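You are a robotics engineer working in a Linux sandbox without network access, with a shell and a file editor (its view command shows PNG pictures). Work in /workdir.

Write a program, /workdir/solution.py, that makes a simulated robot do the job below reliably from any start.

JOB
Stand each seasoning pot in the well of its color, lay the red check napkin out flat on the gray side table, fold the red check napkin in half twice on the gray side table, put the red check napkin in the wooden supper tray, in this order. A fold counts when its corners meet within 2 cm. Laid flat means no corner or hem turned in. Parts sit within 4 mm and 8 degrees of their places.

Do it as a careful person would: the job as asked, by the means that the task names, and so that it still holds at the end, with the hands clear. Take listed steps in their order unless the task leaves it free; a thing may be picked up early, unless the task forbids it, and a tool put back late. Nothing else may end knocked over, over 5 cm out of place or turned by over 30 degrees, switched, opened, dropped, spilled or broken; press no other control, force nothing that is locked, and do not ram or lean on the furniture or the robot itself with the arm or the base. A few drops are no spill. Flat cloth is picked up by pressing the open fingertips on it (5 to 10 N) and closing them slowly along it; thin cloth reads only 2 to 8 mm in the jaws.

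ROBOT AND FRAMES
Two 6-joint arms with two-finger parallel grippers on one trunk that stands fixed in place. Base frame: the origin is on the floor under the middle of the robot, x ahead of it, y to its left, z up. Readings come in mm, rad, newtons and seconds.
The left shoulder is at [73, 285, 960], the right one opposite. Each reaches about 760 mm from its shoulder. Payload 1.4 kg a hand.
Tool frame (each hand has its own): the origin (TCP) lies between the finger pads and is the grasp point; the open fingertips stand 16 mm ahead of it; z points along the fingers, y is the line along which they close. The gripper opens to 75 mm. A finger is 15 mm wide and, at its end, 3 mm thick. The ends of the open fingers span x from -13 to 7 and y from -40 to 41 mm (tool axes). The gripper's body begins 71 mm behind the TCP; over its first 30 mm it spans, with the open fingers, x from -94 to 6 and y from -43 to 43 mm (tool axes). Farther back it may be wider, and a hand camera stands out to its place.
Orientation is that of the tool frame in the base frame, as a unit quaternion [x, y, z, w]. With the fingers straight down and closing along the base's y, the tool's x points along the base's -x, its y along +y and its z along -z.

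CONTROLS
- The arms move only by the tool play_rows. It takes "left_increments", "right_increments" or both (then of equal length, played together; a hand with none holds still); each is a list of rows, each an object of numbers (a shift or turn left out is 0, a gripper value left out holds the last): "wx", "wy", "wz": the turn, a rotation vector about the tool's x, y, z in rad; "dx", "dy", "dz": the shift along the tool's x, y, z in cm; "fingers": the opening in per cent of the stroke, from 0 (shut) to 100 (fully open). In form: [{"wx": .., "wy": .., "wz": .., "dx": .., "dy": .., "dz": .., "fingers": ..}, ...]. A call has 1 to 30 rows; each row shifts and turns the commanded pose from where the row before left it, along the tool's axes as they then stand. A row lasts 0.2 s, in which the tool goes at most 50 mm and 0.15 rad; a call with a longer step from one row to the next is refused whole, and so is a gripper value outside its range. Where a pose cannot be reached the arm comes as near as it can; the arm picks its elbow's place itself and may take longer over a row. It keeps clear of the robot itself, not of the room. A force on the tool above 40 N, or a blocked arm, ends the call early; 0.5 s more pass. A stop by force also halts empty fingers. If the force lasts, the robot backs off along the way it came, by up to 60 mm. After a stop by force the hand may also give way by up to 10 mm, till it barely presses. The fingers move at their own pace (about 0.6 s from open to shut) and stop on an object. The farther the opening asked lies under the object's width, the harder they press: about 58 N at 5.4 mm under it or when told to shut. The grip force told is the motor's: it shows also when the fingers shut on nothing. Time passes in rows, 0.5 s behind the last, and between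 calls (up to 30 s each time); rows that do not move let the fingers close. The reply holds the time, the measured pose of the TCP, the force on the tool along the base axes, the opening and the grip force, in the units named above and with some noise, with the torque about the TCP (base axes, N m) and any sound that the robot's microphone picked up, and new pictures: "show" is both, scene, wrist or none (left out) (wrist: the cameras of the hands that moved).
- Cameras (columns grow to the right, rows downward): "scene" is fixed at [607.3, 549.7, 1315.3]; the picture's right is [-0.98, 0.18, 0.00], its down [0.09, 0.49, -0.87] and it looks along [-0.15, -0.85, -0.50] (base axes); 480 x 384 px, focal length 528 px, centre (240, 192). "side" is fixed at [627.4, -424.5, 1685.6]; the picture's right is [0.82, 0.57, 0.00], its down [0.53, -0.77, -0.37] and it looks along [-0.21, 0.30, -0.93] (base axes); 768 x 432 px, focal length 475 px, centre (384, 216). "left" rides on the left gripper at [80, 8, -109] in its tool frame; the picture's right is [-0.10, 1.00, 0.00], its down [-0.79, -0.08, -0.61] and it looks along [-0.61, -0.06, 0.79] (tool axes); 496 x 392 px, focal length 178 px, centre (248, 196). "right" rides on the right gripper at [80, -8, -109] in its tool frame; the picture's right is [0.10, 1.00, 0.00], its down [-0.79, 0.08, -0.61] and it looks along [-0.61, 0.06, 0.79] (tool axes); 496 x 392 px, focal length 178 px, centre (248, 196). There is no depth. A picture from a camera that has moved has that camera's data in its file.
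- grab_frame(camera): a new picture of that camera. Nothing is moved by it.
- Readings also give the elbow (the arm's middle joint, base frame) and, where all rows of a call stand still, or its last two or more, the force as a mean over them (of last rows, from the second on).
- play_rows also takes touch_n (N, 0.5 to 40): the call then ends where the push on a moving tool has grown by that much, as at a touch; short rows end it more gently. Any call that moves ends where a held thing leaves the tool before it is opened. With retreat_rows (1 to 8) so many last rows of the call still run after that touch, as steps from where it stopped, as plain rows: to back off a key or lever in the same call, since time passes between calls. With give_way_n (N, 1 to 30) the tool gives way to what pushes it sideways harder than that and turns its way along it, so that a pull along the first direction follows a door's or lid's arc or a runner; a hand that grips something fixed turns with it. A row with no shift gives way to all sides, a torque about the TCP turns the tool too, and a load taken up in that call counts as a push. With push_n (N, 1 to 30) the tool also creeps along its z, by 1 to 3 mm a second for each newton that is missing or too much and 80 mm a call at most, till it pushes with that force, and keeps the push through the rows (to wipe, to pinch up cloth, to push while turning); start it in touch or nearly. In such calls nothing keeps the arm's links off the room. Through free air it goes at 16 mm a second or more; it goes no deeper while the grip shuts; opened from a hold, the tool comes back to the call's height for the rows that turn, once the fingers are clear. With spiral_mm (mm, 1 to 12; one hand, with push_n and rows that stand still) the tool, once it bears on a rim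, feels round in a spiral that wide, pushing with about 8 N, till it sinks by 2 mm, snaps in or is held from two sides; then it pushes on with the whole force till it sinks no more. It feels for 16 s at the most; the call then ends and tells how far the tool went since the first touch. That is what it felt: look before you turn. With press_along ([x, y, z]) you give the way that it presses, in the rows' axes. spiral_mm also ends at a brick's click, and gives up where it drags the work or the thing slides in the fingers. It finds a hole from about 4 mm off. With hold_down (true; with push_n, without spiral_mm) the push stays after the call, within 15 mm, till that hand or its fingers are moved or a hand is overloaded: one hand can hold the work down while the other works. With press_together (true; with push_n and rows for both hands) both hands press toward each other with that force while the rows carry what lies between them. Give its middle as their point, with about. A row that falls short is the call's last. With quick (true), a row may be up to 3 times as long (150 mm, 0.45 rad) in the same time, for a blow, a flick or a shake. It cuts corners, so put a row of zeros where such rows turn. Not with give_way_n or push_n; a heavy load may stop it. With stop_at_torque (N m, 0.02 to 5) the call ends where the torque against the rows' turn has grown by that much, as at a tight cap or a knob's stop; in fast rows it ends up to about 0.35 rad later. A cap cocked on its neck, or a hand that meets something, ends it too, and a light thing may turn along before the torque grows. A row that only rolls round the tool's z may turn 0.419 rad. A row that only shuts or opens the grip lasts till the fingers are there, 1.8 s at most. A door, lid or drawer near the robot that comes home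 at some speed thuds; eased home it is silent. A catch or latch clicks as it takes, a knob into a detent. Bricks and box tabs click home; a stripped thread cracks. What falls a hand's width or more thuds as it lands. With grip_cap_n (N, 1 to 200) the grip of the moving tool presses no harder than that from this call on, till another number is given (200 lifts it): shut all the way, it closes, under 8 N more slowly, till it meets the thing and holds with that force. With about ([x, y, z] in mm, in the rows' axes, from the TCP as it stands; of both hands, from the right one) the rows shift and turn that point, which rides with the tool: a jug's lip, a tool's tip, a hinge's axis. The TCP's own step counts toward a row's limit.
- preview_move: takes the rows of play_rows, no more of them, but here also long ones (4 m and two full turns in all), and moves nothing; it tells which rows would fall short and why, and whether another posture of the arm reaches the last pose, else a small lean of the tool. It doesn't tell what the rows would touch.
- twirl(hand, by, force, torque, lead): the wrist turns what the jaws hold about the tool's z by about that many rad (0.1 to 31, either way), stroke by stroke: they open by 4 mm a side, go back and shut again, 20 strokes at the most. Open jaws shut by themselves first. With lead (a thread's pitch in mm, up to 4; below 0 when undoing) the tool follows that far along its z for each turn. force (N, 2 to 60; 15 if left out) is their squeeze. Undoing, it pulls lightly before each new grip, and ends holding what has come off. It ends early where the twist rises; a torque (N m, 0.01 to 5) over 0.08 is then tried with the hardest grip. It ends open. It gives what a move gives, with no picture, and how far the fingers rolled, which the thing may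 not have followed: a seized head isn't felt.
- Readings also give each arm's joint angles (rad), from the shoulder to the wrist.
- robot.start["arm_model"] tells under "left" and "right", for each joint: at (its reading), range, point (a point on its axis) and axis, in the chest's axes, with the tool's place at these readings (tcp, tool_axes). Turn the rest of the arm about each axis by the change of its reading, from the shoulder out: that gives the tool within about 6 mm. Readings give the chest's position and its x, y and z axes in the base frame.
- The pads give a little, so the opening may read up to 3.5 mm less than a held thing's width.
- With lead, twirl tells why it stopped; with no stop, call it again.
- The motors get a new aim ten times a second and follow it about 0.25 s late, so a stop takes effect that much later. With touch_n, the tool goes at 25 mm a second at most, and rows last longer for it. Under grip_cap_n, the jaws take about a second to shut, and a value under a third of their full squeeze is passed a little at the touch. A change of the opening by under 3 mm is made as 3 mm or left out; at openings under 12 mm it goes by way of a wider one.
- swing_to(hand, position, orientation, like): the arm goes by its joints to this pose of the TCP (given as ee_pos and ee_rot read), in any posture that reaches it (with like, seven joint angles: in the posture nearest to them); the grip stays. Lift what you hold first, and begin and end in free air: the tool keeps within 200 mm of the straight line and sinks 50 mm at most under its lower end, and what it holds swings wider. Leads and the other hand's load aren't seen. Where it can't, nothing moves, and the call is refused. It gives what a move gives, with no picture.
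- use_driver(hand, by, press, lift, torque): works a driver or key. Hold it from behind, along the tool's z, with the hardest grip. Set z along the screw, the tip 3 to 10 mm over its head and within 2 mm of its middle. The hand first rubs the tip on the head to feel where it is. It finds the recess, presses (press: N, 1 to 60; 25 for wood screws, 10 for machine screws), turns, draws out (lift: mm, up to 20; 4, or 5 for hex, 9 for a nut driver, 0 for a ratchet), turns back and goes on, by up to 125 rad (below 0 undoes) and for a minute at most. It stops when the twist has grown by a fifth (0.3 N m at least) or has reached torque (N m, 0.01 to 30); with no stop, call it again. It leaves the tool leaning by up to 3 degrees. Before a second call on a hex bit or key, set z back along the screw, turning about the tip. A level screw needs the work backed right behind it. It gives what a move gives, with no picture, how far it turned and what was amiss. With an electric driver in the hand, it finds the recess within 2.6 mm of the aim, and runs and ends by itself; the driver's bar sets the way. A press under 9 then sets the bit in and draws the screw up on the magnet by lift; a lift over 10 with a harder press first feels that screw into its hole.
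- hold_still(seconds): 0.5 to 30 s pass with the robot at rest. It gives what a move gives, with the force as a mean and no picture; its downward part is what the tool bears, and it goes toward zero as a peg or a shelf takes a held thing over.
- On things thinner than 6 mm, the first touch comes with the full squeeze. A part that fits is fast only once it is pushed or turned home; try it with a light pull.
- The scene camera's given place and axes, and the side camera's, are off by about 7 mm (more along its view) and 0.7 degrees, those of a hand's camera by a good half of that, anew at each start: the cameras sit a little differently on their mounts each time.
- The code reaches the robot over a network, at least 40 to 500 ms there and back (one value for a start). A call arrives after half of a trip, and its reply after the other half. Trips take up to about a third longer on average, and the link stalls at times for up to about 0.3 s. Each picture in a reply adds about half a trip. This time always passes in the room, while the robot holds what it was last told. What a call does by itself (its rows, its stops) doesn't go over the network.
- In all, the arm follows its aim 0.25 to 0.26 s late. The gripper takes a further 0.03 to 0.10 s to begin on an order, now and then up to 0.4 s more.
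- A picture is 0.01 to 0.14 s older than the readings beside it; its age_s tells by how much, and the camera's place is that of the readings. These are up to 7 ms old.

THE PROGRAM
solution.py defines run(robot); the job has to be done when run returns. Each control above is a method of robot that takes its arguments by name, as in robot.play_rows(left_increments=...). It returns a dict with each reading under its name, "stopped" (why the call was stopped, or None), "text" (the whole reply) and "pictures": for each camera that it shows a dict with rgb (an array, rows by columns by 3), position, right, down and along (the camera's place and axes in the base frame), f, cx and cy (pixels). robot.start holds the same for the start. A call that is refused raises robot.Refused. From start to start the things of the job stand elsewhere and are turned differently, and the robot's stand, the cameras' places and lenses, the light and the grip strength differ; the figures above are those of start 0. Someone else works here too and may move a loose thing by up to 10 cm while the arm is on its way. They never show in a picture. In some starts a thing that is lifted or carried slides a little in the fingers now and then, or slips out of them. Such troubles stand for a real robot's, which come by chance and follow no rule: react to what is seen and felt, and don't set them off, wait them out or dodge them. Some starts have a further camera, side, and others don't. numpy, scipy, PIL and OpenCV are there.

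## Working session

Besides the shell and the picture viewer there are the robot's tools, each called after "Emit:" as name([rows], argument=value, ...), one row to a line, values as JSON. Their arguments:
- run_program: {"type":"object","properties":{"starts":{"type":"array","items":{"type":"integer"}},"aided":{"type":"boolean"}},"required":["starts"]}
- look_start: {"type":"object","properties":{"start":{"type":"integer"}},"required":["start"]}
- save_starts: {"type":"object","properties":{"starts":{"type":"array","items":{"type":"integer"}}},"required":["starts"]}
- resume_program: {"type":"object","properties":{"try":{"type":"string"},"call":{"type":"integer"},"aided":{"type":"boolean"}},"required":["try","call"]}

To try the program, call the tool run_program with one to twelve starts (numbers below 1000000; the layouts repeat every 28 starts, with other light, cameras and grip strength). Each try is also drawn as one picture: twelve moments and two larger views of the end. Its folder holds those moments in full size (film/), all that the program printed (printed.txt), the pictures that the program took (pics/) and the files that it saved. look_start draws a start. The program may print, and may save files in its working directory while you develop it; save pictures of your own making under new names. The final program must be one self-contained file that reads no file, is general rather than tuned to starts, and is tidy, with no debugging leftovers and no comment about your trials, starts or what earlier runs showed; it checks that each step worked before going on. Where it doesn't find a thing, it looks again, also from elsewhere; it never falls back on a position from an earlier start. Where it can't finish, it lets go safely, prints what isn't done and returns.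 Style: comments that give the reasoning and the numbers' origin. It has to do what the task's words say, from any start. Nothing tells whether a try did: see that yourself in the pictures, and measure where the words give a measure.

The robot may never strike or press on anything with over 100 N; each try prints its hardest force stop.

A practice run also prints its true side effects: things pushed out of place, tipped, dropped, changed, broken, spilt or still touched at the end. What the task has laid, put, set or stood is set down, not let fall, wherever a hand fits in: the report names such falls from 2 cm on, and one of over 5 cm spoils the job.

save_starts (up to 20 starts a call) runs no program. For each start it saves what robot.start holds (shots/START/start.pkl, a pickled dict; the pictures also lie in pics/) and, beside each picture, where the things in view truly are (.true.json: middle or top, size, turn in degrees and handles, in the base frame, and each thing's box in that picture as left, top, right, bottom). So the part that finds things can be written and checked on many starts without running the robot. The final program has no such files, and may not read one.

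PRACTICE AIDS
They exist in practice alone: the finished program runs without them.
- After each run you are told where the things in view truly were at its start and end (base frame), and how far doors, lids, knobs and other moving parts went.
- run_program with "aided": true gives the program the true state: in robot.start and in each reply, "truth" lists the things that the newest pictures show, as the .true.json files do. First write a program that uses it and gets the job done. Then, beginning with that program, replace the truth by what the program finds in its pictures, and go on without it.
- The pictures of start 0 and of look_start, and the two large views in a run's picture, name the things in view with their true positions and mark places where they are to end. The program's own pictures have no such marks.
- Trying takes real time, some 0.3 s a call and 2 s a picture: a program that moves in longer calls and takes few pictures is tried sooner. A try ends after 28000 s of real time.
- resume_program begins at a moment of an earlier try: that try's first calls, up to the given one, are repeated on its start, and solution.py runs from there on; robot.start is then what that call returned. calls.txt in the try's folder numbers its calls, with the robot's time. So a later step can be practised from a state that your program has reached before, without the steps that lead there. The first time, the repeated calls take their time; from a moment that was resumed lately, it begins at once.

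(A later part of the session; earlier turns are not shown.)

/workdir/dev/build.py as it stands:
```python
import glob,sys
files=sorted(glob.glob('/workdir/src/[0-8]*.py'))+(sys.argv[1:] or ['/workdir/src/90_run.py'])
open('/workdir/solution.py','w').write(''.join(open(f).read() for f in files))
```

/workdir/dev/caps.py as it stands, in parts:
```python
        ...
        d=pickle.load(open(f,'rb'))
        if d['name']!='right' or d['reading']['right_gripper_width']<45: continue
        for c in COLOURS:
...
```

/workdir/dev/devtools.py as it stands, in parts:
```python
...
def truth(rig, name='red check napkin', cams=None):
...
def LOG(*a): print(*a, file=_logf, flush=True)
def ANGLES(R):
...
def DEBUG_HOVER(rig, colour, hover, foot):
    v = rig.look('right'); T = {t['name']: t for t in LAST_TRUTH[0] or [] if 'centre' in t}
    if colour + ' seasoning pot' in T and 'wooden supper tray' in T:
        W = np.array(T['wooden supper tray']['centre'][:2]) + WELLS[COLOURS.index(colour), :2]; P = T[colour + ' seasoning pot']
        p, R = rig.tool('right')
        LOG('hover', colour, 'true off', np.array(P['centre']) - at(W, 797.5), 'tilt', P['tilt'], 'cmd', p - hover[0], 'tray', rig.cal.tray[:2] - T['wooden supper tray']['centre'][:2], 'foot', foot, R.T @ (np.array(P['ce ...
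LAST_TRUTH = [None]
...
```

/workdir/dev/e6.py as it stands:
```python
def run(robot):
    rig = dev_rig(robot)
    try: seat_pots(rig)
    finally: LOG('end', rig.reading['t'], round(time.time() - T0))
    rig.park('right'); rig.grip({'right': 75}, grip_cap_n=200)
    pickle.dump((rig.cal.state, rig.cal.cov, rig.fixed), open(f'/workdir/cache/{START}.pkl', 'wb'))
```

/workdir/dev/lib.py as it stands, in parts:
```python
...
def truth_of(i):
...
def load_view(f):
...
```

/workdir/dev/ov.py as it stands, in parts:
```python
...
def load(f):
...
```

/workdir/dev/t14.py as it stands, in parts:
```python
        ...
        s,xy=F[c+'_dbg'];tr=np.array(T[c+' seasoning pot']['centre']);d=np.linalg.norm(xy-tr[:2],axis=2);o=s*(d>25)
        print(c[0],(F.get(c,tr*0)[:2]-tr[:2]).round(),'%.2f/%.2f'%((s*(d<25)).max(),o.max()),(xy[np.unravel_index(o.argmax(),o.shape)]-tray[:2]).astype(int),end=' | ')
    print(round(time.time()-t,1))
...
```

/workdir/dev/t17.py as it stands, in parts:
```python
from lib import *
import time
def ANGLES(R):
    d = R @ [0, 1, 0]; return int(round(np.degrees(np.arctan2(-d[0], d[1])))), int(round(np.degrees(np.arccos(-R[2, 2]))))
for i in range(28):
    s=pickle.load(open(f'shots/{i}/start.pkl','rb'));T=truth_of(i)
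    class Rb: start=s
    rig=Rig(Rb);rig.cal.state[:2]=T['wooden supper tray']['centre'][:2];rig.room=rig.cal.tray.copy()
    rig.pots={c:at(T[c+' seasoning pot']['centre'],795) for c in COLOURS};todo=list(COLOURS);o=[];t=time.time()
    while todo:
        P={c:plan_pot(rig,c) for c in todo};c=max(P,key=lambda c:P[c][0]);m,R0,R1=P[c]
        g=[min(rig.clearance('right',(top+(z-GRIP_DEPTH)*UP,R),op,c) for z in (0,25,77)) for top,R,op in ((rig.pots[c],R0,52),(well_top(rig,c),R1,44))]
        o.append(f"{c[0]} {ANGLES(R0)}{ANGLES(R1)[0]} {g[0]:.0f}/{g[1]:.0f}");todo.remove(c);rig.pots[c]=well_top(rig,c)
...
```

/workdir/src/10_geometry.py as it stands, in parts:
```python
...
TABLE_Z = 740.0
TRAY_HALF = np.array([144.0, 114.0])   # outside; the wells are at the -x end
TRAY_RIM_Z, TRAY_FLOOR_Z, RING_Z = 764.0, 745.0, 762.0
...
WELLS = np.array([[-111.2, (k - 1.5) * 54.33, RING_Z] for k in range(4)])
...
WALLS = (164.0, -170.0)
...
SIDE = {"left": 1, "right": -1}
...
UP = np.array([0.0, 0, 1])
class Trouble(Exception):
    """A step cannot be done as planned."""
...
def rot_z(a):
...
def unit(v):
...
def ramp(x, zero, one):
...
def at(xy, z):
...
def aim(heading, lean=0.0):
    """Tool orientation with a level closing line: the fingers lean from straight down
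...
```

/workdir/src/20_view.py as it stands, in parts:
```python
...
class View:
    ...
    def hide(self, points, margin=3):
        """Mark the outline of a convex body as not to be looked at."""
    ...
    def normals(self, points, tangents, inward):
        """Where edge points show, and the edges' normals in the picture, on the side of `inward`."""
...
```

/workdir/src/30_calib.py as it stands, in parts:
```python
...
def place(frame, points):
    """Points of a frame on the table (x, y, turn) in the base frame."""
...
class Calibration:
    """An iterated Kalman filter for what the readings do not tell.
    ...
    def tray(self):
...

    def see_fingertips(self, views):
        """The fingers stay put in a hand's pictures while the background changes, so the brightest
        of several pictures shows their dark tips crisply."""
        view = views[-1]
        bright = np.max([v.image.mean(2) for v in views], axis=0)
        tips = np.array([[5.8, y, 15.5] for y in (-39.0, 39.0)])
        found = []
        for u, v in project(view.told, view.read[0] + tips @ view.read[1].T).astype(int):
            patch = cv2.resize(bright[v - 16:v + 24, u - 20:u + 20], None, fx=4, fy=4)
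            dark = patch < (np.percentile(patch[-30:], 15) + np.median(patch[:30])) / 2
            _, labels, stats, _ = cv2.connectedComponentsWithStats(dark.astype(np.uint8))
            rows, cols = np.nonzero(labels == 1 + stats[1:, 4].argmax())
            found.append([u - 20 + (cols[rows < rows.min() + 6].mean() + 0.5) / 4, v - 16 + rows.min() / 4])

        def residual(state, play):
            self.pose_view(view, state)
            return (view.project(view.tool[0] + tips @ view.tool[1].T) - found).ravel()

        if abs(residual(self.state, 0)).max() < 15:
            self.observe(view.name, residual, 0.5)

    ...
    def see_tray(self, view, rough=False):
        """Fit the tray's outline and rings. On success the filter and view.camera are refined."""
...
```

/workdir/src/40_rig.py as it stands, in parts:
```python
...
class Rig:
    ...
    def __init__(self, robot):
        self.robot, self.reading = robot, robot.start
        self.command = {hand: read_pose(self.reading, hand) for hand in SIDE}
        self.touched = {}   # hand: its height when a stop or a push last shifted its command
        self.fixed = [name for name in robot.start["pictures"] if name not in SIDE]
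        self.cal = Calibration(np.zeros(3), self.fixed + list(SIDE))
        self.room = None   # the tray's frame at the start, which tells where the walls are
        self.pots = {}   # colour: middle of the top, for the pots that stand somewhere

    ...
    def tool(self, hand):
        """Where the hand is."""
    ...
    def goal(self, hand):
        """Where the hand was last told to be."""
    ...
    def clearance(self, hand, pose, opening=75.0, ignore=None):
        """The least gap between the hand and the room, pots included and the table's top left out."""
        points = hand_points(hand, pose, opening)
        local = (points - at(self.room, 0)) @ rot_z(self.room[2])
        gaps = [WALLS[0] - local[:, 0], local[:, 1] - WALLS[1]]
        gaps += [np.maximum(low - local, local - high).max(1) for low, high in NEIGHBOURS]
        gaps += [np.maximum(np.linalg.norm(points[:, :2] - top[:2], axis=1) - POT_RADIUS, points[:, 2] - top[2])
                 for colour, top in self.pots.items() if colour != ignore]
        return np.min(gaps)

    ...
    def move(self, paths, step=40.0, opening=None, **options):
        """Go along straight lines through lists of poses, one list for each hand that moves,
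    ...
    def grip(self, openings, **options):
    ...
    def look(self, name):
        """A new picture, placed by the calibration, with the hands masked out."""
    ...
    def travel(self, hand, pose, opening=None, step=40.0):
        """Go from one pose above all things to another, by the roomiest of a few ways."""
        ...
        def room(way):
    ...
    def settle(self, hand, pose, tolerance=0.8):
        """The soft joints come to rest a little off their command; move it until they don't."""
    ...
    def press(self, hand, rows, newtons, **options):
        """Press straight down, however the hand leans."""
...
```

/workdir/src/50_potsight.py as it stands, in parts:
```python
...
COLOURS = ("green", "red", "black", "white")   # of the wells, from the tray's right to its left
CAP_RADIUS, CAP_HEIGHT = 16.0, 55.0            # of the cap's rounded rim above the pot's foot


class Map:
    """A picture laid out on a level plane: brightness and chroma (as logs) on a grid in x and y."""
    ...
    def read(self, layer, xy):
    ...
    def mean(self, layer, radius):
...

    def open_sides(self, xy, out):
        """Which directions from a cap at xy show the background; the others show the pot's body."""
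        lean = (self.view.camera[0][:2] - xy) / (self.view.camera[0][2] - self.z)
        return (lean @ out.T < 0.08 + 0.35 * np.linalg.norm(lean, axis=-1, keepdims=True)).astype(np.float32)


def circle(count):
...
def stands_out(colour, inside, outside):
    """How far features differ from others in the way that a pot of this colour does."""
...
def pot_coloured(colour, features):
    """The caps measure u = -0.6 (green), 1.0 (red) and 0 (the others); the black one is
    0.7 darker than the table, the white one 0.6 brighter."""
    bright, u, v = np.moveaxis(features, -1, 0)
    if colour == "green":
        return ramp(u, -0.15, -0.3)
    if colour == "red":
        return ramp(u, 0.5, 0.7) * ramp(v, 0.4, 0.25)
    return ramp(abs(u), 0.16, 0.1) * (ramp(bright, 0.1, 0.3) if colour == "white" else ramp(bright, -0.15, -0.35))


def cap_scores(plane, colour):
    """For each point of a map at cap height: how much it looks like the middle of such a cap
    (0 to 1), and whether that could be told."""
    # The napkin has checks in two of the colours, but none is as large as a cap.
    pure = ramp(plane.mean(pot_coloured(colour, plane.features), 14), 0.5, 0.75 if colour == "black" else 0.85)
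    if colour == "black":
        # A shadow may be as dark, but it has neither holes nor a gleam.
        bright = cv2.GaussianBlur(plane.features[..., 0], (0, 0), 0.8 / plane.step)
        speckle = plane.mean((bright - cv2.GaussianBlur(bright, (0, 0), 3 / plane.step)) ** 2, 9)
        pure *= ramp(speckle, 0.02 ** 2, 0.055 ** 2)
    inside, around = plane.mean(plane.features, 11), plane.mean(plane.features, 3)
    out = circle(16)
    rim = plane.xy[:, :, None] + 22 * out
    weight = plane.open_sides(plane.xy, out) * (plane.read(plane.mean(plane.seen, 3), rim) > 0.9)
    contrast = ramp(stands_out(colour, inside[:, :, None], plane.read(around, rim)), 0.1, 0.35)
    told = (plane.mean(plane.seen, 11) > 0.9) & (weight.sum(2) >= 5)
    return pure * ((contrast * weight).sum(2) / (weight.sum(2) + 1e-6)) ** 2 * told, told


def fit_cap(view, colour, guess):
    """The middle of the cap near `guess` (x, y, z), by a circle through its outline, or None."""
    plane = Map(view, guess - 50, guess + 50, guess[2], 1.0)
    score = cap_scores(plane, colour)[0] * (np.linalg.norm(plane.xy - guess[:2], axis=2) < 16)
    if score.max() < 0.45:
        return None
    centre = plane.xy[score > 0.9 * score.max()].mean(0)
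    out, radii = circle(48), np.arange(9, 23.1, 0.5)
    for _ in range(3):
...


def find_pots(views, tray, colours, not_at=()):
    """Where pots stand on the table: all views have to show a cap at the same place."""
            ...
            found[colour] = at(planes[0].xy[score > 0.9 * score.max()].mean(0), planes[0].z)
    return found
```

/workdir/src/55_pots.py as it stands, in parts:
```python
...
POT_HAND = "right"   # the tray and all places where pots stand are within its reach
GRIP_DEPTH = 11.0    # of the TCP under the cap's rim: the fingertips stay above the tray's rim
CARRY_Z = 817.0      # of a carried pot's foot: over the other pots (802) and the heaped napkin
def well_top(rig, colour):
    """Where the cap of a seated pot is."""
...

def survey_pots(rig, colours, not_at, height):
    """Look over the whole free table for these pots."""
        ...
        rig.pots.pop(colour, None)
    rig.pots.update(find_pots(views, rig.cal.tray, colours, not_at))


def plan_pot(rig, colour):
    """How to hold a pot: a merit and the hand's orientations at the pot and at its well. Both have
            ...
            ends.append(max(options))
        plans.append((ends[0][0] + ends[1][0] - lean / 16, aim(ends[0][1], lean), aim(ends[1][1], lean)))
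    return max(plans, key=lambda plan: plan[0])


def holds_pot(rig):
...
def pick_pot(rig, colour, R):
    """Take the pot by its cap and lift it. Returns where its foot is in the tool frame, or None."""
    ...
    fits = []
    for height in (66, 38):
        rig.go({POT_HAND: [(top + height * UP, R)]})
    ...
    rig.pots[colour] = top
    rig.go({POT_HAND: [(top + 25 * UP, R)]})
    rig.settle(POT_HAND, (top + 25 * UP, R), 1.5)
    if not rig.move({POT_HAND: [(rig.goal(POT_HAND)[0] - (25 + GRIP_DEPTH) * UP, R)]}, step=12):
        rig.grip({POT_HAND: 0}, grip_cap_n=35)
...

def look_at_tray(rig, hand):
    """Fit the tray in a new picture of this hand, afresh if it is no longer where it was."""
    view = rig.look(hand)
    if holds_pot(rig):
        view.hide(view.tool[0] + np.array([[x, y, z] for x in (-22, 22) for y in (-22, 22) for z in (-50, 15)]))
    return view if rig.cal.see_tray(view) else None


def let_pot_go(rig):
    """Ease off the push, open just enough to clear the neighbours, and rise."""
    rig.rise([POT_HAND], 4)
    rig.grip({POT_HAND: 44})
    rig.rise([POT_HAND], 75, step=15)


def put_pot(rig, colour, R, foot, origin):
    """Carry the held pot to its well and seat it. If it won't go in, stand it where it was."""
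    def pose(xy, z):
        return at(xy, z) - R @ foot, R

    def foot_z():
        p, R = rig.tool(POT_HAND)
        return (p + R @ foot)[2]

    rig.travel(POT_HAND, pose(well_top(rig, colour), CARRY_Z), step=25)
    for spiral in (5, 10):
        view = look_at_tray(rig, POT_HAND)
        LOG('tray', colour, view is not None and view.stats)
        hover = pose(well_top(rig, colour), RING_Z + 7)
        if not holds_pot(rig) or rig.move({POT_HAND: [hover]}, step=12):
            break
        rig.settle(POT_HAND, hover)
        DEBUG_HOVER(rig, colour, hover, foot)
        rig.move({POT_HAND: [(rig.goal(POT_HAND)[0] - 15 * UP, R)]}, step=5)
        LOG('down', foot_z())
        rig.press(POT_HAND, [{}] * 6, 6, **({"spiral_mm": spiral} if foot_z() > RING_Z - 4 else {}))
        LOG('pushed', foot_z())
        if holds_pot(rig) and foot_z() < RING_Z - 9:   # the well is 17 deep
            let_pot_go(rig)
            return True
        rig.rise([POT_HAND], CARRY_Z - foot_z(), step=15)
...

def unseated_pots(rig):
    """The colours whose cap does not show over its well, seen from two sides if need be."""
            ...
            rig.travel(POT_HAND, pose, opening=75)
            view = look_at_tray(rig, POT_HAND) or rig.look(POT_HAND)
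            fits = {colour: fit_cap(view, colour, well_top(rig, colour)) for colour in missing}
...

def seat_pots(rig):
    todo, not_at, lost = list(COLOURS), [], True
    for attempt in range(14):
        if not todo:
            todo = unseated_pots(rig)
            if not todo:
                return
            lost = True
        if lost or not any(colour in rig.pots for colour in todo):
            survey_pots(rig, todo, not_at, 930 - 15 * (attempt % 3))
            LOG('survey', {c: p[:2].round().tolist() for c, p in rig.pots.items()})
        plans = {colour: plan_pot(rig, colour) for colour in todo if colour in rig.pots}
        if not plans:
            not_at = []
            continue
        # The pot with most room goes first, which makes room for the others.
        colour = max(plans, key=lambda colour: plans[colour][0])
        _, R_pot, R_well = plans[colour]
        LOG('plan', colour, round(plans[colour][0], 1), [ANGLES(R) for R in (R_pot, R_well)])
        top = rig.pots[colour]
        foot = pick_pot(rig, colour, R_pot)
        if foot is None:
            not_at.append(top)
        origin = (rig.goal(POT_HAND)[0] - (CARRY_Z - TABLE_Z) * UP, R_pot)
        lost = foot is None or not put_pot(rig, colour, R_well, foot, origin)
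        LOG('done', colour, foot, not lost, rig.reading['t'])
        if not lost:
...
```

```bash
cd /workdir && python3 - <<'E'
s=open('src/50_potsight.py').read()
s=s.replace('''CAP_RADIUS, CAP_HEIGHT = 16.0, 55.0            # of the cap's rounded rim above the pot's foot
''','''# A cap is a dome of this radius and rise, with seven holes in its top. Places of pots are
# those of the dome's base, CAP_HEIGHT above the foot.
CAP_RADIUS, CAP_RISE, CAP_HEIGHT, HOLE_RING = 15.0, 8.0, 49.0, 4.8
''')
a=s.index('def fit_cap');b=s.index('def find_pots')
s=s[:a]+'''def fit_holes(view, colour, guess):
    """The middle of a black or white cap near `guess` by its seven holes, or None."""
    plane = Map(view, guess - 28, guess + 28, guess[2] + CAP_RISE, 0.5)

    def dots(layer):
        return cv2.GaussianBlur(layer, (0, 0), 1.0) - cv2.GaussianBlur(layer, (0, 0), 3.5)

    grid = np.stack(np.mgrid[-7.5:7.6:0.5, -7.5:7.6:0.5], -1)[:, :, None]
    picture = dots(plane.features[..., 0] * (1 if colour == "black" else -1))
    disc = (np.linalg.norm(grid[:, :, 0], axis=2) < 7.6).astype(np.float32)
    score = 0
    for turn in range(6):
        holes = np.vstack([[0, 0], HOLE_RING * circle(36)[turn::6]])
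        pattern = dots(np.exp(-0.5 * ((grid - holes) ** 2).sum(3)).sum(2).astype(np.float32))
        score = np.maximum(score, np.nan_to_num(cv2.matchTemplate(picture, pattern, cv2.TM_CCOEFF_NORMED, mask=disc)))
    view.score = score.max()
    if score.max() < 0.55:
        return None
    return at(plane.xy[15:-15, 15:-15][score > 0.9 * score.max()].mean(0), guess[2])


def fit_outline(view, colour, guess):
    """The middle of the cap near `guess` by the side of its outline that stands free, or None."""
    plane = Map(view, guess - 55, guess + 55, guess[2], 1.0)
    score = cap_scores(plane, colour)[0] * (np.linalg.norm(plane.xy - guess[:2], axis=2) < 20)
    if score.max() < 0.45:
        return None
    centre = plane.xy[score > 0.9 * score.max()].mean(0)
    out, radii = circle(48), np.arange(-7, 7.1, 0.5)
    for _ in range(4):
        rim = plane.dome(centre, out)
        rays = centre + rim + radii[:, None, None] * out
        line = plane.read(cv2.GaussianBlur(plane.features, (0, 0), 0.8), rays.swapaxes(0, 1))
        step = stands_out(colour, line[:, :-4], line[:, 4:])
        step = np.maximum(step - 0.5 * step.max(1, keepdims=True), 0) * (step.max(1, keepdims=True) > 0.08)
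        use = (plane.open_sides(centre, out) > 0) & (plane.read(plane.seen, rays[:-6]).min(0) > 0.9) & step.any(1)
        if use.sum() < 12:
            return None
        miss = (step @ radii[2:-2])[use] / step[use].sum(1)
        shift = np.zeros(2)
        for _ in range(5):
            w = 1 / (1 + (miss - out[use] @ shift) ** 2)
            shift = np.linalg.solve(out[use].T @ (out[use] * w[:, None]) + 0.1 * np.eye(2), out[use].T @ (w * miss))
        centre = centre + shift
    view.score = w.mean()
    return at(centre, guess[2]) if w.mean() > 0.5 else None


def fit_cap(view, colour, guess):
    """Gray outlines get lost among shadows, but there the holes show well, unless seen very flatly."""
    steep = unit(view.camera[0] - guess)[2] > 0.6
    return (fit_holes if colour in ("black", "white") and steep else fit_outline)(view, colour, guess)


'''+s[b:]
s=s.replace('''    def open_sides(self, xy, out):
        """Which directions from a cap at xy show the background; the others show the pot's body."""
        lean = (self.view.camera[0][:2] - xy) / (self.view.camera[0][2] - self.z)
        return (lean @ out.T < 0.08 + 0.35 * np.linalg.norm(lean, axis=-1, keepdims=True)).astype(np.float32)
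''','''    def lean(self, xy):
        """How far the line of sight to these points goes sideways for each mm that it rises."""
        return (self.view.camera[0][:2] - xy) / (self.view.camera[0][2] - self.z)

    def open_sides(self, xy, out):
        """Which directions from a cap at xy show the background; the others show the pot's body."""
        lean = self.lean(xy)
        return (lean @ out.T < 0.08 + 0.25 * np.linalg.norm(lean, axis=-1, keepdims=True)).astype(np.float32)

    def dome(self, xy, out):
        """The points, counted from xy, where the outline of a cap there has these normals."""
        lean = self.lean(xy)[..., None, :] * CAP_RISE
        along = (lean * out).sum(-1, keepdims=True)
        return (CAP_RADIUS ** 2 * out + along * lean) / np.hypot(CAP_RADIUS, along)
''')
s=s.replace("rim = plane.xy[:, :, None] + 22 * out","rim = plane.xy[:, :, None] + plane.dome(plane.xy, out) + 6 * out")
open('src/50_potsight.py','w').write(s)
E
cat > dev/t20.py <<'E'
import lib
from lib import *
# views in which the tray fits: errors of the caps, counted from the tray
D=[]
for r in sorted(glob.glob('runs/016_*')):
    st,cov,fixed=pickle.load(open(f'{r}/cal.pkl','rb'));k=0
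    for f in sorted(glob.glob(f'{r}/views/*.pkl'))[10:]:
        v=load_view(f);T=v.truth.get('wooden supper tray')
        if not T or v.opening<45 or np.linalg.norm(np.array(T['centre'][:2])-truth_of(int(r.split('start')[1])%28)['wooden supper tray']['centre'][:2])>1.5: continue
        C=Calibration(st[:3],fixed+list(SIDE));C.state,C.cov=st.copy(),cov.copy()
        if not C.see_tray(v) or v.stats[0]<130: continue
        for c in COLOURS:
            t=v.truth.get(c+' seasoning pot')
            if t and t['tilt']<3 and abs(t['centre'][2]-771)<4:
                g=place(C.tray,np.array(t['centre'])-at(T['centre'],0));g[2]=(740 if g[2]<770 else 745)
                if np.linalg.norm(g[:2]-place(C.tray,[-111,0,0])[:2])<140: D.append((v,c,g))
        k+=1
        if k>14: break
for v,c,g in D: v.d=None
pickle.dump([(v.file,v.camera,c,g) for v,c,g in D],open('dev/caps2.pkl','wb'));print(len(D))
E
python3 dev/t20.py; cat > dev/t21.py <<'E'
import lib
from lib import *
D=pickle.load(open('dev/caps2.pkl','rb'));V={}
for f,cam,c,g in D:
    if f not in V: V[f]=load_view(f);V[f].camera=cam
def ev(fn,cols):
    R=[];n=0
    for f,cam,c,g in D:
        if c not in cols: continue
        v=V[f];g=g+lib.CAP_HEIGHT*UP;l=(g-cam[0])[:2]/(cam[0][2]-g[2])
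        if np.linalg.norm(l)>1.3 or Map(v,g-18,g+18,g[2],3).seen.min()<1: continue
        n+=1;p=fn(v,c,g)
        if p is not None: R.append([*(p-g)[:2],*l,v.score])
    R=np.array(R);A=np.vstack([np.c_[R[:,2],np.ones(len(R)),0*R[:,0]],np.c_[R[:,3],0*R[:,0],np.ones(len(R))]]);b=np.r_[R[:,0],R[:,1]]
    w=np.ones(len(b))
    for _ in range(5): x=np.linalg.lstsq(A*w[:,None],b*w,rcond=None)[0];w=1/np.sqrt(1+(A@x-b)**2)
    print(fn.__name__,cols,len(R),'/',n,'median',np.median(R[:,:2],0),'slope,offs',x,'resid',np.percentile(abs(A@x-b),[50,90,100]),'score',np.percentile(R[:,4],[5,50]))
ev(fit_holes,['black']);ev(fit_holes,['white'])
for r,rise,h in ((15,8,49),(15,10,47),(15.5,8,49),(14.5,8,49)):
    lib.CAP_RADIUS,lib.CAP_RISE,lib.CAP_HEIGHT=r,rise,h;print(r,rise,h);ev(fit_outline,['red']);ev(fit_outline,['green'])
E
python3 dev/t21.py
```

```text
318
fit_holes ['black'] 50 / 50 median [-1.25  0.25] slope,offs [-0.68 -1.01  0.09] resid [0.32 1.28 2.27] score [0.79 0.86]
fit_holes ['white'] 64 / 64 median [-0.79  0.17] slope,offs [ 0.92 -1.2   0.22] resid [0.5  1.19 1.71] score [0.77 0.9 ]
15 8 49
fit_outline ['red'] 48 / 48 median [ 0.9  -1.44] slope,offs [ 1.62  0.12 -0.7 ] resid [0.77 1.55 2.28] score [0.8  0.89]
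fit_outline ['green'] 56 / 56 median [ 1.01 -0.95] slope,offs [ 2.6  -0.96 -0.08] resid [0.62 1.05 1.84] score [0.73 0.87]
15 10 47
fit_outline ['red'] 48 / 48 median [ 1.7  -2.24] slope,offs [ 2.79  0.34 -0.87] resid [0.8  1.63 2.46] score [0.71 0.85]
fit_outline ['green'] 57 / 57 median [ 1.82 -1.3 ] slope,offs [ 3.87 -0.9  -0.05] resid [0.54 1.03 1.96] score [0.69 0.85]
15.5 8 49
fit_outline ['red'] 48 / 48 median [ 0.54 -1.08] slope,offs [ 1.15 -0.07 -0.54] resid [0.69 1.56 2.51] score [0.87 0.92]
fit_outline ['green'] 56 / 56 median [ 0.56 -0.74] slope,offs [ 2.12 -1.06 -0.08] resid [0.68 1.25 1.82] score [0.75 0.87]
14.5 8 49
fit_outline ['red'] 48 / 48 median [ 1.35 -1.85] slope,offs [ 1.98  0.39 -0.88] resid [0.82 1.63 2.54] score [0.68 0.8 ]
fit_outline ['green'] 55 / 56 median [ 1.37 -1.27] slope,offs [ 3.03 -0.81 -0.11] resid [0.51 1.07 1.88] score [0.68 0.8 ]
```

```bash
cd /workdir && sed -i 's/CAP_RADIUS, CAP_RISE, CAP_HEIGHT, HOLE_RING = 15.0, 8.0, 49.0, 4.8/CAP_RADIUS, CAP_RISE, CAP_HEIGHT, HOLE_RING = 15.5, 6.5, 50.5, 4.8/' src/50_potsight.py && python3 - <<'E'
s=open('dev/t21.py').read()
s=s[:s.index('for r,rise,h')]+"ev(fit_outline,['red']);ev(fit_outline,['green'])\n"
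open('dev/t21.py','w').write(s)
s=open('dev/t20.py').read()
s=s.replace("D=[]\n","D=[];lib.WELLS[:,2]=float(sys.argv[1]);S=[]\n").replace("        for c in COLOURS:\n","        S.append([v.stats[2]/v.stats[1],v.stats[3],*(C.tray[:2]-T['centre'][:2])])\n        for c in COLOURS:\n",1).replace("print(len(D))","print(len(D),np.mean(S,0).round(3).tolist())")
open('dev/t20.py','w').write(s)
E
for z in 762 764 760; do echo ring $z; python3 dev/t20.py $z; python3 dev/t21.py; done
```

```text
ring 762
318 [0.884, 0.225, 3.142, -1.88]
fit_holes ['black'] 50 / 50 median [-1.25  0.25] slope,offs [-0.68 -1.01  0.08] resid [0.32 1.28 2.27] score [0.79 0.86]
fit_holes ['white'] 63 / 63 median [-0.83  0.17] slope,offs [ 1.03 -1.27  0.21] resid [0.49 1.22 1.63] score [0.77 0.9 ]
fit_outline ['red'] 47 / 47 median [-0.11 -0.42] slope,offs [-0.21 -0.05 -0.52] resid [0.67 1.57 2.57] score [0.86 0.91]
fit_outline ['green'] 56 / 56 median [-0.36 -0.38] slope,offs [ 1.02 -1.1  -0.1 ] resid [0.69 1.33 1.89] score [0.76 0.89]
ring 764
318 [0.842, 0.327, 3.027, -1.831]
fit_holes ['black'] 50 / 50 median [-0.75  0.08] slope,offs [ 0.17 -0.71 -0.03] resid [0.29 1.14 2.33] score [0.79 0.86]
fit_holes ['white'] 63 / 63 median [-0.25 -0.17] slope,offs [ 1.84 -0.94  0.26] resid [0.51 1.13 1.74] score [0.77 0.9 ]
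fit_outline ['red'] 47 / 47 median [ 0.73 -0.79] slope,offs [ 0.71  0.26 -0.41] resid [0.71 1.46 2.92] score [0.86 0.91]
fit_outline ['green'] 56 / 56 median [ 0.55 -0.62] slope,offs [ 1.92 -0.88 -0.08] resid [0.61 1.23 1.72] score [0.76 0.88]
ring 760
320 [0.865, 0.298, 3.247, -1.899]
fit_holes ['black'] 51 / 51 median [-2.25  0.5 ] slope,offs [-2.15 -1.2   0.23] resid [0.35 1.93 2.59] score [0.79 0.86]
fit_holes ['white'] 64 / 64 median [-1.75  0.21] slope,offs [ 0.07 -1.6   0.21] resid [0.49 1.28 1.86] score [0.79 0.9 ]
fit_outline ['red'] 47 / 47 median [-1.04 -0.39] slope,offs [-1.17 -0.39 -0.69] resid [0.69 1.43 2.16] score [0.85 0.91]
fit_outline ['green'] 55 / 55 median [-1.14  0.04] slope,offs [ 0.14 -1.43 -0.09] resid [0.83 1.56 2.6 ] score [0.76 0.88]
```

```bash
cd /workdir && cat > dev/t22.py <<'E'
import lib
from lib import *
import os
if not os.path.exists('dev/surveys.pkl'):
    G=[]
    for r in sorted(glob.glob('runs/01[56]_*')):
        fs=sorted(glob.glob(f'{r}/views/*.pkl'))[10:];cur=[];k=0
        for f in fs:
            d=pickle.load(open(f,'rb'))
            cur=cur+[(f,d)] if d['reading']['right_gripper_width']>70 else []
            if len(cur)==6:
                T={}
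                for _,e in cur: T.update({t['name'].split()[0]:t for t in e['truth'] if 'seasoning' in t['name']})
                if k in (0,1,3): G.append(([f for f,_ in cur],d['tray'],T))
                cur=[];k+=1
    pickle.dump(G,open('dev/surveys.pkl','wb'))
G=pickle.load(open('dev/surveys.pkl','rb'))
src=open('src/50_potsight.py').read().replace("    return found","        found[colour+'_']=score,planes[0].xy\n    return found");exec(src,lib.__dict__)
for fs,tray,T in G:
    cols=[c for c in ('black','white') if c in T and abs(T[c]['centre'][2]-768)<1]
    if len(sys.argv)>1: cols=[c for c in COLOURS if c in T and abs(T[c]['centre'][2]-768)<1]
    if not cols: continue
    F=lib.find_pots([load_view(f) for f in fs],tray,cols);print(fs[0][5:16],end=' ')
    for c in cols:
        s,xy=F[c+'_'];tr=np.array(T[c]['centre']);d=np.linalg.norm(xy-tr[:2],axis=2);o=s*(d>30)
        print(c[0],(F.get(c,tr*0)[:2]-tr[:2]).astype(int),'%.2f/%.2f'%((s*(d<15)).max(),o.max()),(xy[np.unravel_index(o.argmax(),o.shape)]-tray[:2]).astype(int),end=' | ')
    print()
E
python3 - <<'E'
s=open('/workdir/src/50_potsight.py').read()
s=s.replace('''    """The caps measure u = -0.6 (green), 1.0 (red) and 0 (the others); the black one is
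    0.7 darker than the table, the white one 0.6 brighter."""''','''    """The caps measure u = -0.6 (green), 1.0 (red) and 0 (the others); the black one is 0.7
    darker than the table, the white one 0.6 brighter, but no brighter than that in the shade."""''')
s=s.replace("ramp(bright, 0.1, 0.3) if","ramp(bright, -0.4, -0.2) if")
open('/workdir/src/50_potsight.py','w').write(s)
E
python3 dev/t22.py
```

```text
015_start0/ b [5 0] 0.73/0.36 [-252  -59] | w [3 0] 0.75/0.46 [-184  -43] | 
015_start12 b [ 7 -2] 0.75/0.39 [-255  -62] | w [ 4 -2] 0.75/0.40 [-181   59] | 
015_start16 b [ 6 -3] 0.68/0.38 [-171  166] | w [4 4] 0.75/0.45 [-183   70] | 
015_start17 b [6 3] 0.83/0.39 [-220 -109] | w [5 3] 0.75/0.49 [-184  -45] | 
015_start20 b [ 7 -1] 0.66/0.39 [-172  -84] | w [1 0] 0.75/0.48 [-186   59] | 
015_start24 b [ 7 -4] 0.70/0.34 [-185  149] | w [6 3] 0.75/0.36 [-255   77] | 
015_start25 b [2 1] 0.74/0.29 [-175  -19] | w [2 1] 0.83/0.36 [-183   92] | 
015_start3/ b [5 0] 0.66/0.34 [-164 -114] | w [4 3] 0.83/0.50 [-186  -38] | 
015_start5/ b [3 1] 0.56/0.30 [-182  -33] | w [0 1] 0.75/0.46 [-184   50] | 
015_start7/ b [ 8 -5] 0.58/0.47 [-178  -27] | w [5 0] 0.80/0.45 [ 41 306] | 
016_start14 b [11 -5] 0.64/0.44 [-179  -16] | w [ 1 -5] 0.67/0.37 [ 82 457] | 
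016_start14 b [13 -4] 0.56/0.33 [-171 -120] | w [ 2 -5] 0.67/0.49 [ 76 459] | 
016_start14 b [14 -4] 0.60/0.40 [-171 -108] | w [ 2 -4] 0.67/0.48 [ 78 461] | 
016_start17 b [5 3] 0.83/0.38 [-220 -111] | w [4 4] 0.75/0.51 [-184  -43] | 
016_start2/ b [ 2 -2] 0.75/0.57 [-182  -65] | w [ 4 -1] 0.67/0.41 [-184   18] | 
016_start2/ b [ 3 -1] 0.75/0.62 [-178  -69] | w [ 4 -1] 0.67/0.38 [-182   24] | 
016_start2/ w [ 4 -1] 0.67/0.42 [-180   34] | 
016_start24 b [ 5 -2] 0.65/0.31 [-185  149] | w [6 2] 0.75/0.34 [-255   77] | 
016_start24 b [ 3 -3] 0.64/0.32 [-185  149] | w [ 4 -1] 0.67/0.33 [-227 -110] | 
016_start27 b [5 0] 0.55/0.41 [-178  -67] | w [4 5] 0.83/0.48 [-180   70] | 
016_start27 b [5 1] 0.59/0.37 [-172  -82] | w [4 6] 0.83/0.47 [-182   71] | 
016_start27 b [5 0] 0.60/0.39 [-174  -81] | 
016_start30 b [2 0] 0.75/0.62 [-178  -68] | w [ 2 -1] 0.67/0.38 [-184   17] | 
016_start30 w [2 0] 0.67/0.44 [-184   22] | 
016_start37 b [3 1] 0.79/0.33 [-169 -126] | w [ 2 -1] 0.74/0.30 [ 46 469] | 
016_start37 b [4 0] 0.80/0.35 [-169  179] | w [ 3 -1] 0.67/0.36 [ 44 469] | 
016_start37 b [3 1] 0.78/0.33 [-170 -123] | w [3 3] 0.75/0.31 [-202  -65] | 
016_start7/ b [ 7 -2] 0.57/0.45 [-234   14] | w [5 0] 0.80/0.44 [ 41 308] | 
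016_start7/ b [ 6 -4] 0.63/0.42 [-228   28] | 
```

```bash
cd /workdir && python3 - <<'E'
s=open('src/50_potsight.py').read()
a=s.index('def fit_cap');
s=s[:a]+'''def steepness(view, point):
    return unit(view.camera[0] - point)[2]


def fit_cap(view, colour, guess):
    """Gray outlines get lost among shadows, but there the holes show well, unless seen very flatly."""
    by_holes = colour in ("black", "white") and steepness(view, guess) > 0.6
    return (fit_holes if by_holes else fit_outline)(view, colour, guess)


def find_pots(views, tray, colours):
    """Where pots stand on the table: the views have to show a cap at the same place,
    and a close fit in one of them has to bear it out."""
    corners = place(tray, [[-260, WALLS[1], 0], [WALLS[0], 495, 0]])
    planes = [Map(view, corners[0], corners[1], TABLE_Z + CAP_HEIGHT, 2.0) for view in views]
    xy = planes[0].xy
    on_table = (abs((xy - tray[:2]) @ rot_z(tray[2])[:2, :2]) > TRAY_HALF + 8).any(2)
    found = {}
    for colour in colours:
        scores, told = np.array([cap_scores(plane, colour) for plane in planes]).swapaxes(0, 1)
        near = np.array([cv2.dilate(s, np.ones((5, 5))) for s in scores]) * told
        score = (scores + near).sum(0) / (2 * told.sum(0) + 2) * on_table
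        for _ in range(8):
            i = np.unravel_index(score.argmax(), score.shape)
            if score[i] < 0.3:
                break
            guess = at(xy[i], planes[0].z)
            fits = [fit_cap(view, colour, guess) for view, sees in zip(views, told)
                    if sees[i] and steepness(view, guess) > 0.6]
            if any(fit is not None for fit in fits):
                found[colour] = np.median([fit for fit in fits if fit is not None], axis=0)
                break
            score[np.linalg.norm(xy - xy[i], axis=2) < 20] = 0
    return found
'''
open('src/50_potsight.py','w').write(s)
s=open('dev/t22.py').read()
s=s[:s.index("src=open")]+'''
import time
E=[]
for fs,tray,T in G:
    t=time.time();F=lib.find_pots([load_view(f) for f in fs],tray,COLOURS)
    for c in COLOURS:
        standing=c in T and abs(T[c]['centre'][2]-768)<1
        if standing and c in F and np.linalg.norm(F[c][:2]-T[c]['centre'][:2])<9: E.append(F[c][:2]-T[c]['centre'][:2])
        elif standing or c in F: print(fs[0],c,F.get(c),T.get(c,{}).get('centre'))
print(len(E),np.mean(E,0),np.std(E,0),time.time()-t)
'''
open('dev/t22.py','w').write(s)
E
python3 dev/t22.py
```

```text
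runs/016_start17/views/035_right.pkl white [ 352.39 -272.25  790.5 ] [420.0, -249.0, 774.0]
runs/016_start7/views/046_right.pkl black [ 341.23 -434.37  790.5 ] [328.0, -332.0, 757.0]
107 [ 2.84 -0.4 ] [1.29 2.14] 4.177229166030884
```

```bash
cd /workdir && python3 - <<'E'
s=open('src/50_potsight.py').read()
s=s.replace("if score.max() < 0.55:","if score.max() < 0.68:   # holes correlate by 0.8 or more, grain and edges by 0.6 at most")
s=s.replace("    view.score = score.max()\n","").replace("    view.score = w.mean()\n","")
open('src/50_potsight.py','w').write(s)
s=open('src/30_calib.py').read()
s=s.replace('''    def see_fingertips(''','''    def loosen_tray(self, mm):
        """Allow for the tray having slid by about this much."""
        self.cov[:3, :3] += np.diag((np.array([mm, mm, mm / 300]) / self.spread[:3]) ** 2)

    def see_fingertips(''')
open('src/30_calib.py','w').write(s)
s=open('src/55_pots.py').read()
s=s.replace("GRIP_DEPTH = 11.0    # of the TCP under the cap's rim: the fingertips stay above the tray's rim","GRIP_DEPTH = 6.0     # of the TCP under the cap's dome: the fingertips stay above the tray's rim")
s=s.replace("def survey_pots(rig, colours, not_at, height):","def survey_pots(rig, colours, height):").replace("colours, not_at))","colours))")
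s=s.replace("for height in (66, 38):","for height in (71, 45):").replace("(top + 25 * UP, R)","(top + 30 * UP, R)").replace("(25 + GRIP_DEPTH)","(30 + GRIP_DEPTH)")
s=s.replace("""        plans.append((ends[0][0] + ends[1][0] - lean / 16, aim(ends[0][1], lean), aim(ends[1][1], lean)))
    return max(plans, key=lambda plan: plan[0])""","""        if min(ends)[0] > 2:
            plans.append((ends[0][0] + ends[1][0] - lean / 16, aim(ends[0][1], lean), aim(ends[1][1], lean)))
    return max(plans, key=lambda plan: plan[0], default=None)""")
s=s.replace("""    the wall only a hand that leans towards it has room.\"\"\"""","""    the wall only a hand that leans towards it has room. None if there is no room at all.\"\"\"""")
a=s.index('def look_at_tray');b=s.index('def unseated_pots')
s=s[:a]+'''def look_at_tray(rig, hand):
    """Fit the tray in a new picture of this hand. It is light and may have slid, and leaving
    it some freedom also takes up what the hand strays in just this posture."""
    view = rig.look(hand)
    if holds_pot(rig):
        view.hide(view.tool[0] + np.array([[x, y, z] for x in (-22, 22) for y in (-22, 22) for z in (-50, 15)]))
    rig.cal.loosen_tray(3)
    if not rig.cal.see_tray(view):
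        LOG('   tray not fitted', getattr(view, 'stats', None))
        rig.cal.loosen_tray(20)
        rig.cal.see_tray(view, rough=True)
    return view


def let_pot_go(rig):
    """Open just enough to clear the neighbours, and rise."""
    rig.grip({POT_HAND: 44})
    rig.rise([POT_HAND], 75, step=15)


def put_pot(rig, colour, R, foot, origin):
    """Carry the held pot to its well and seat it. If it won't go in, stand it where it was."""
    def pose(z):
        return at(well_top(rig, colour), z) - R @ foot, R

    def foot_z():
        p, R = rig.tool(POT_HAND)
        return (p + R @ foot)[2]

    def sink(mm):
        rig.move({POT_HAND: [(rig.goal(POT_HAND)[0] - mm * UP, R)]}, step=5)
        LOG('   foot', round(foot_z(), 1), rig.reading['right_ft_force'])

    rig.travel(POT_HAND, pose(CARRY_Z), step=25)
    for feel_round in (False, True):
        look_at_tray(rig, POT_HAND)
        if not holds_pot(rig) or rig.move({POT_HAND: [pose(RING_Z + 7)]}, step=12):
            break
        rig.settle(POT_HAND, pose(RING_Z + 7))
        DEBUG_HOVER(rig, colour, pose(RING_Z + 7), foot)
        # The arm gives by about 1 mm for each newton, so a pot that meets the ring bears lightly.
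        sink(15)
        if foot_z() < RING_Z - 2.5:
            sink(foot_z() - TRAY_FLOOR_Z)
        elif feel_round:
            rig.press(POT_HAND, [{}] * 6, 6, spiral_mm=7)
        if holds_pot(rig) and foot_z() < RING_Z - 7:   # the well is 17 deep
            let_pot_go(rig)
            return True
        rig.rise([POT_HAND], CARRY_Z - foot_z(), step=15)
    if holds_pot(rig):
        rig.travel(POT_HAND, (origin[0] + (CARRY_Z - TABLE_Z) * UP, origin[1]), step=25)
        rig.move({POT_HAND: [(origin[0] + 20 * UP, origin[1])]}, step=12)
        rig.press(POT_HAND, [{}] * 12, 4)
        let_pot_go(rig)
    return False


'''+s[b:]
s=s.replace("view = look_at_tray(rig, POT_HAND) or rig.look(POT_HAND)","view = look_at_tray(rig, POT_HAND)")
a=s.index('def seat_pots')
s=s[:a]+'''def seat_pots(rig):
    todo, lost = list(COLOURS), True
    for attempt in range(12):
        if not todo:
            todo = unseated_pots(rig)
            if not todo:
                return
            lost = True
        if lost:
            survey_pots(rig, todo, 930 - 20 * (attempt % 3))
            LOG('survey', {c: p[:2].round().tolist() for c, p in rig.pots.items() if c in todo})
        plans = [(plan_pot(rig, colour), colour) for colour in todo if colour in rig.pots]
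        # The pot with most room goes first, which makes room for the others.
        plans = sorted((plan for plan in plans if plan[0]), key=lambda plan: -plan[0][0])
        lost = True
        if plans:
            (_, R_pot, R_well), colour = plans[0]
            LOG('plan', colour, [ANGLES(R) for R in (R_pot, R_well)])
            foot = pick_pot(rig, colour, R_pot)
            origin = (rig.goal(POT_HAND)[0] - (CARRY_Z - TABLE_Z) * UP, R_pot)
            if foot is not None and put_pot(rig, colour, R_well, foot, origin):
                todo.remove(colour)
                rig.pots[colour], lost = well_top(rig, colour), False
            LOG('done', colour, foot is not None, not lost, rig.reading['t'])
    raise Trouble("not seated: the " + ", ".join(todo) + " pot")
'''
open('src/55_pots.py','w').write(s)
s=open('src/40_rig.py').read()
s=s.replace("points[:, 2] - top[2])\n                 for colour, top in","points[:, 2] - cap[2] - CAP_RISE)\n                 for colour, cap in").replace("points[:, :2] - top[:2]","points[:, :2] - cap[:2]").replace("# colour: middle of the top, for the pots that stand somewhere","# colour: middle of the cap, for the pots that stand somewhere")
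open('src/40_rig.py','w').write(s)
s=open('dev/devtools.py').read()
s=s.replace("'cmd', p - hover[0], 'tray', rig.cal.tray[:2] - T['wooden supper tray']['centre'][:2], 'foot', foot, R.T @ (np.array(P['centre']) - 28.5 * UP - p))","'tray', rig.cal.tray[:2] - T['wooden supper tray']['centre'][:2])")
open('dev/devtools.py','w').write(s)
E
python3 dev/t22.py; python3 dev/build.py dev/devtools.py dev/e6.py; sed -n '/^def pick_pot/,/^def look_at/p' src/55_pots.py | head -5; grep -E "SOUND|held thing" runs/016*/log.txt | cut -c1-200
```

```text
107 [ 2.79 -0.44] [1.32 2.23] 3.8272061347961426
def pick_pot(rig, colour, R):
    """Take the pot by its cap and lift it. Returns where its foot is in the tool frame, or None."""
    top = rig.pots[colour]
    rig.travel(POT_HAND, (top + (77 - GRIP_DEPTH) * UP, R), opening=52)
    # Look from close by: that is more exact, and the pot may have been moved meanwhile.
runs/016_start7/log.txt:   STOP ['right'] stopped in row 6 (right hand): the held thing left the tool; the commanded pose is now the 168.8
```

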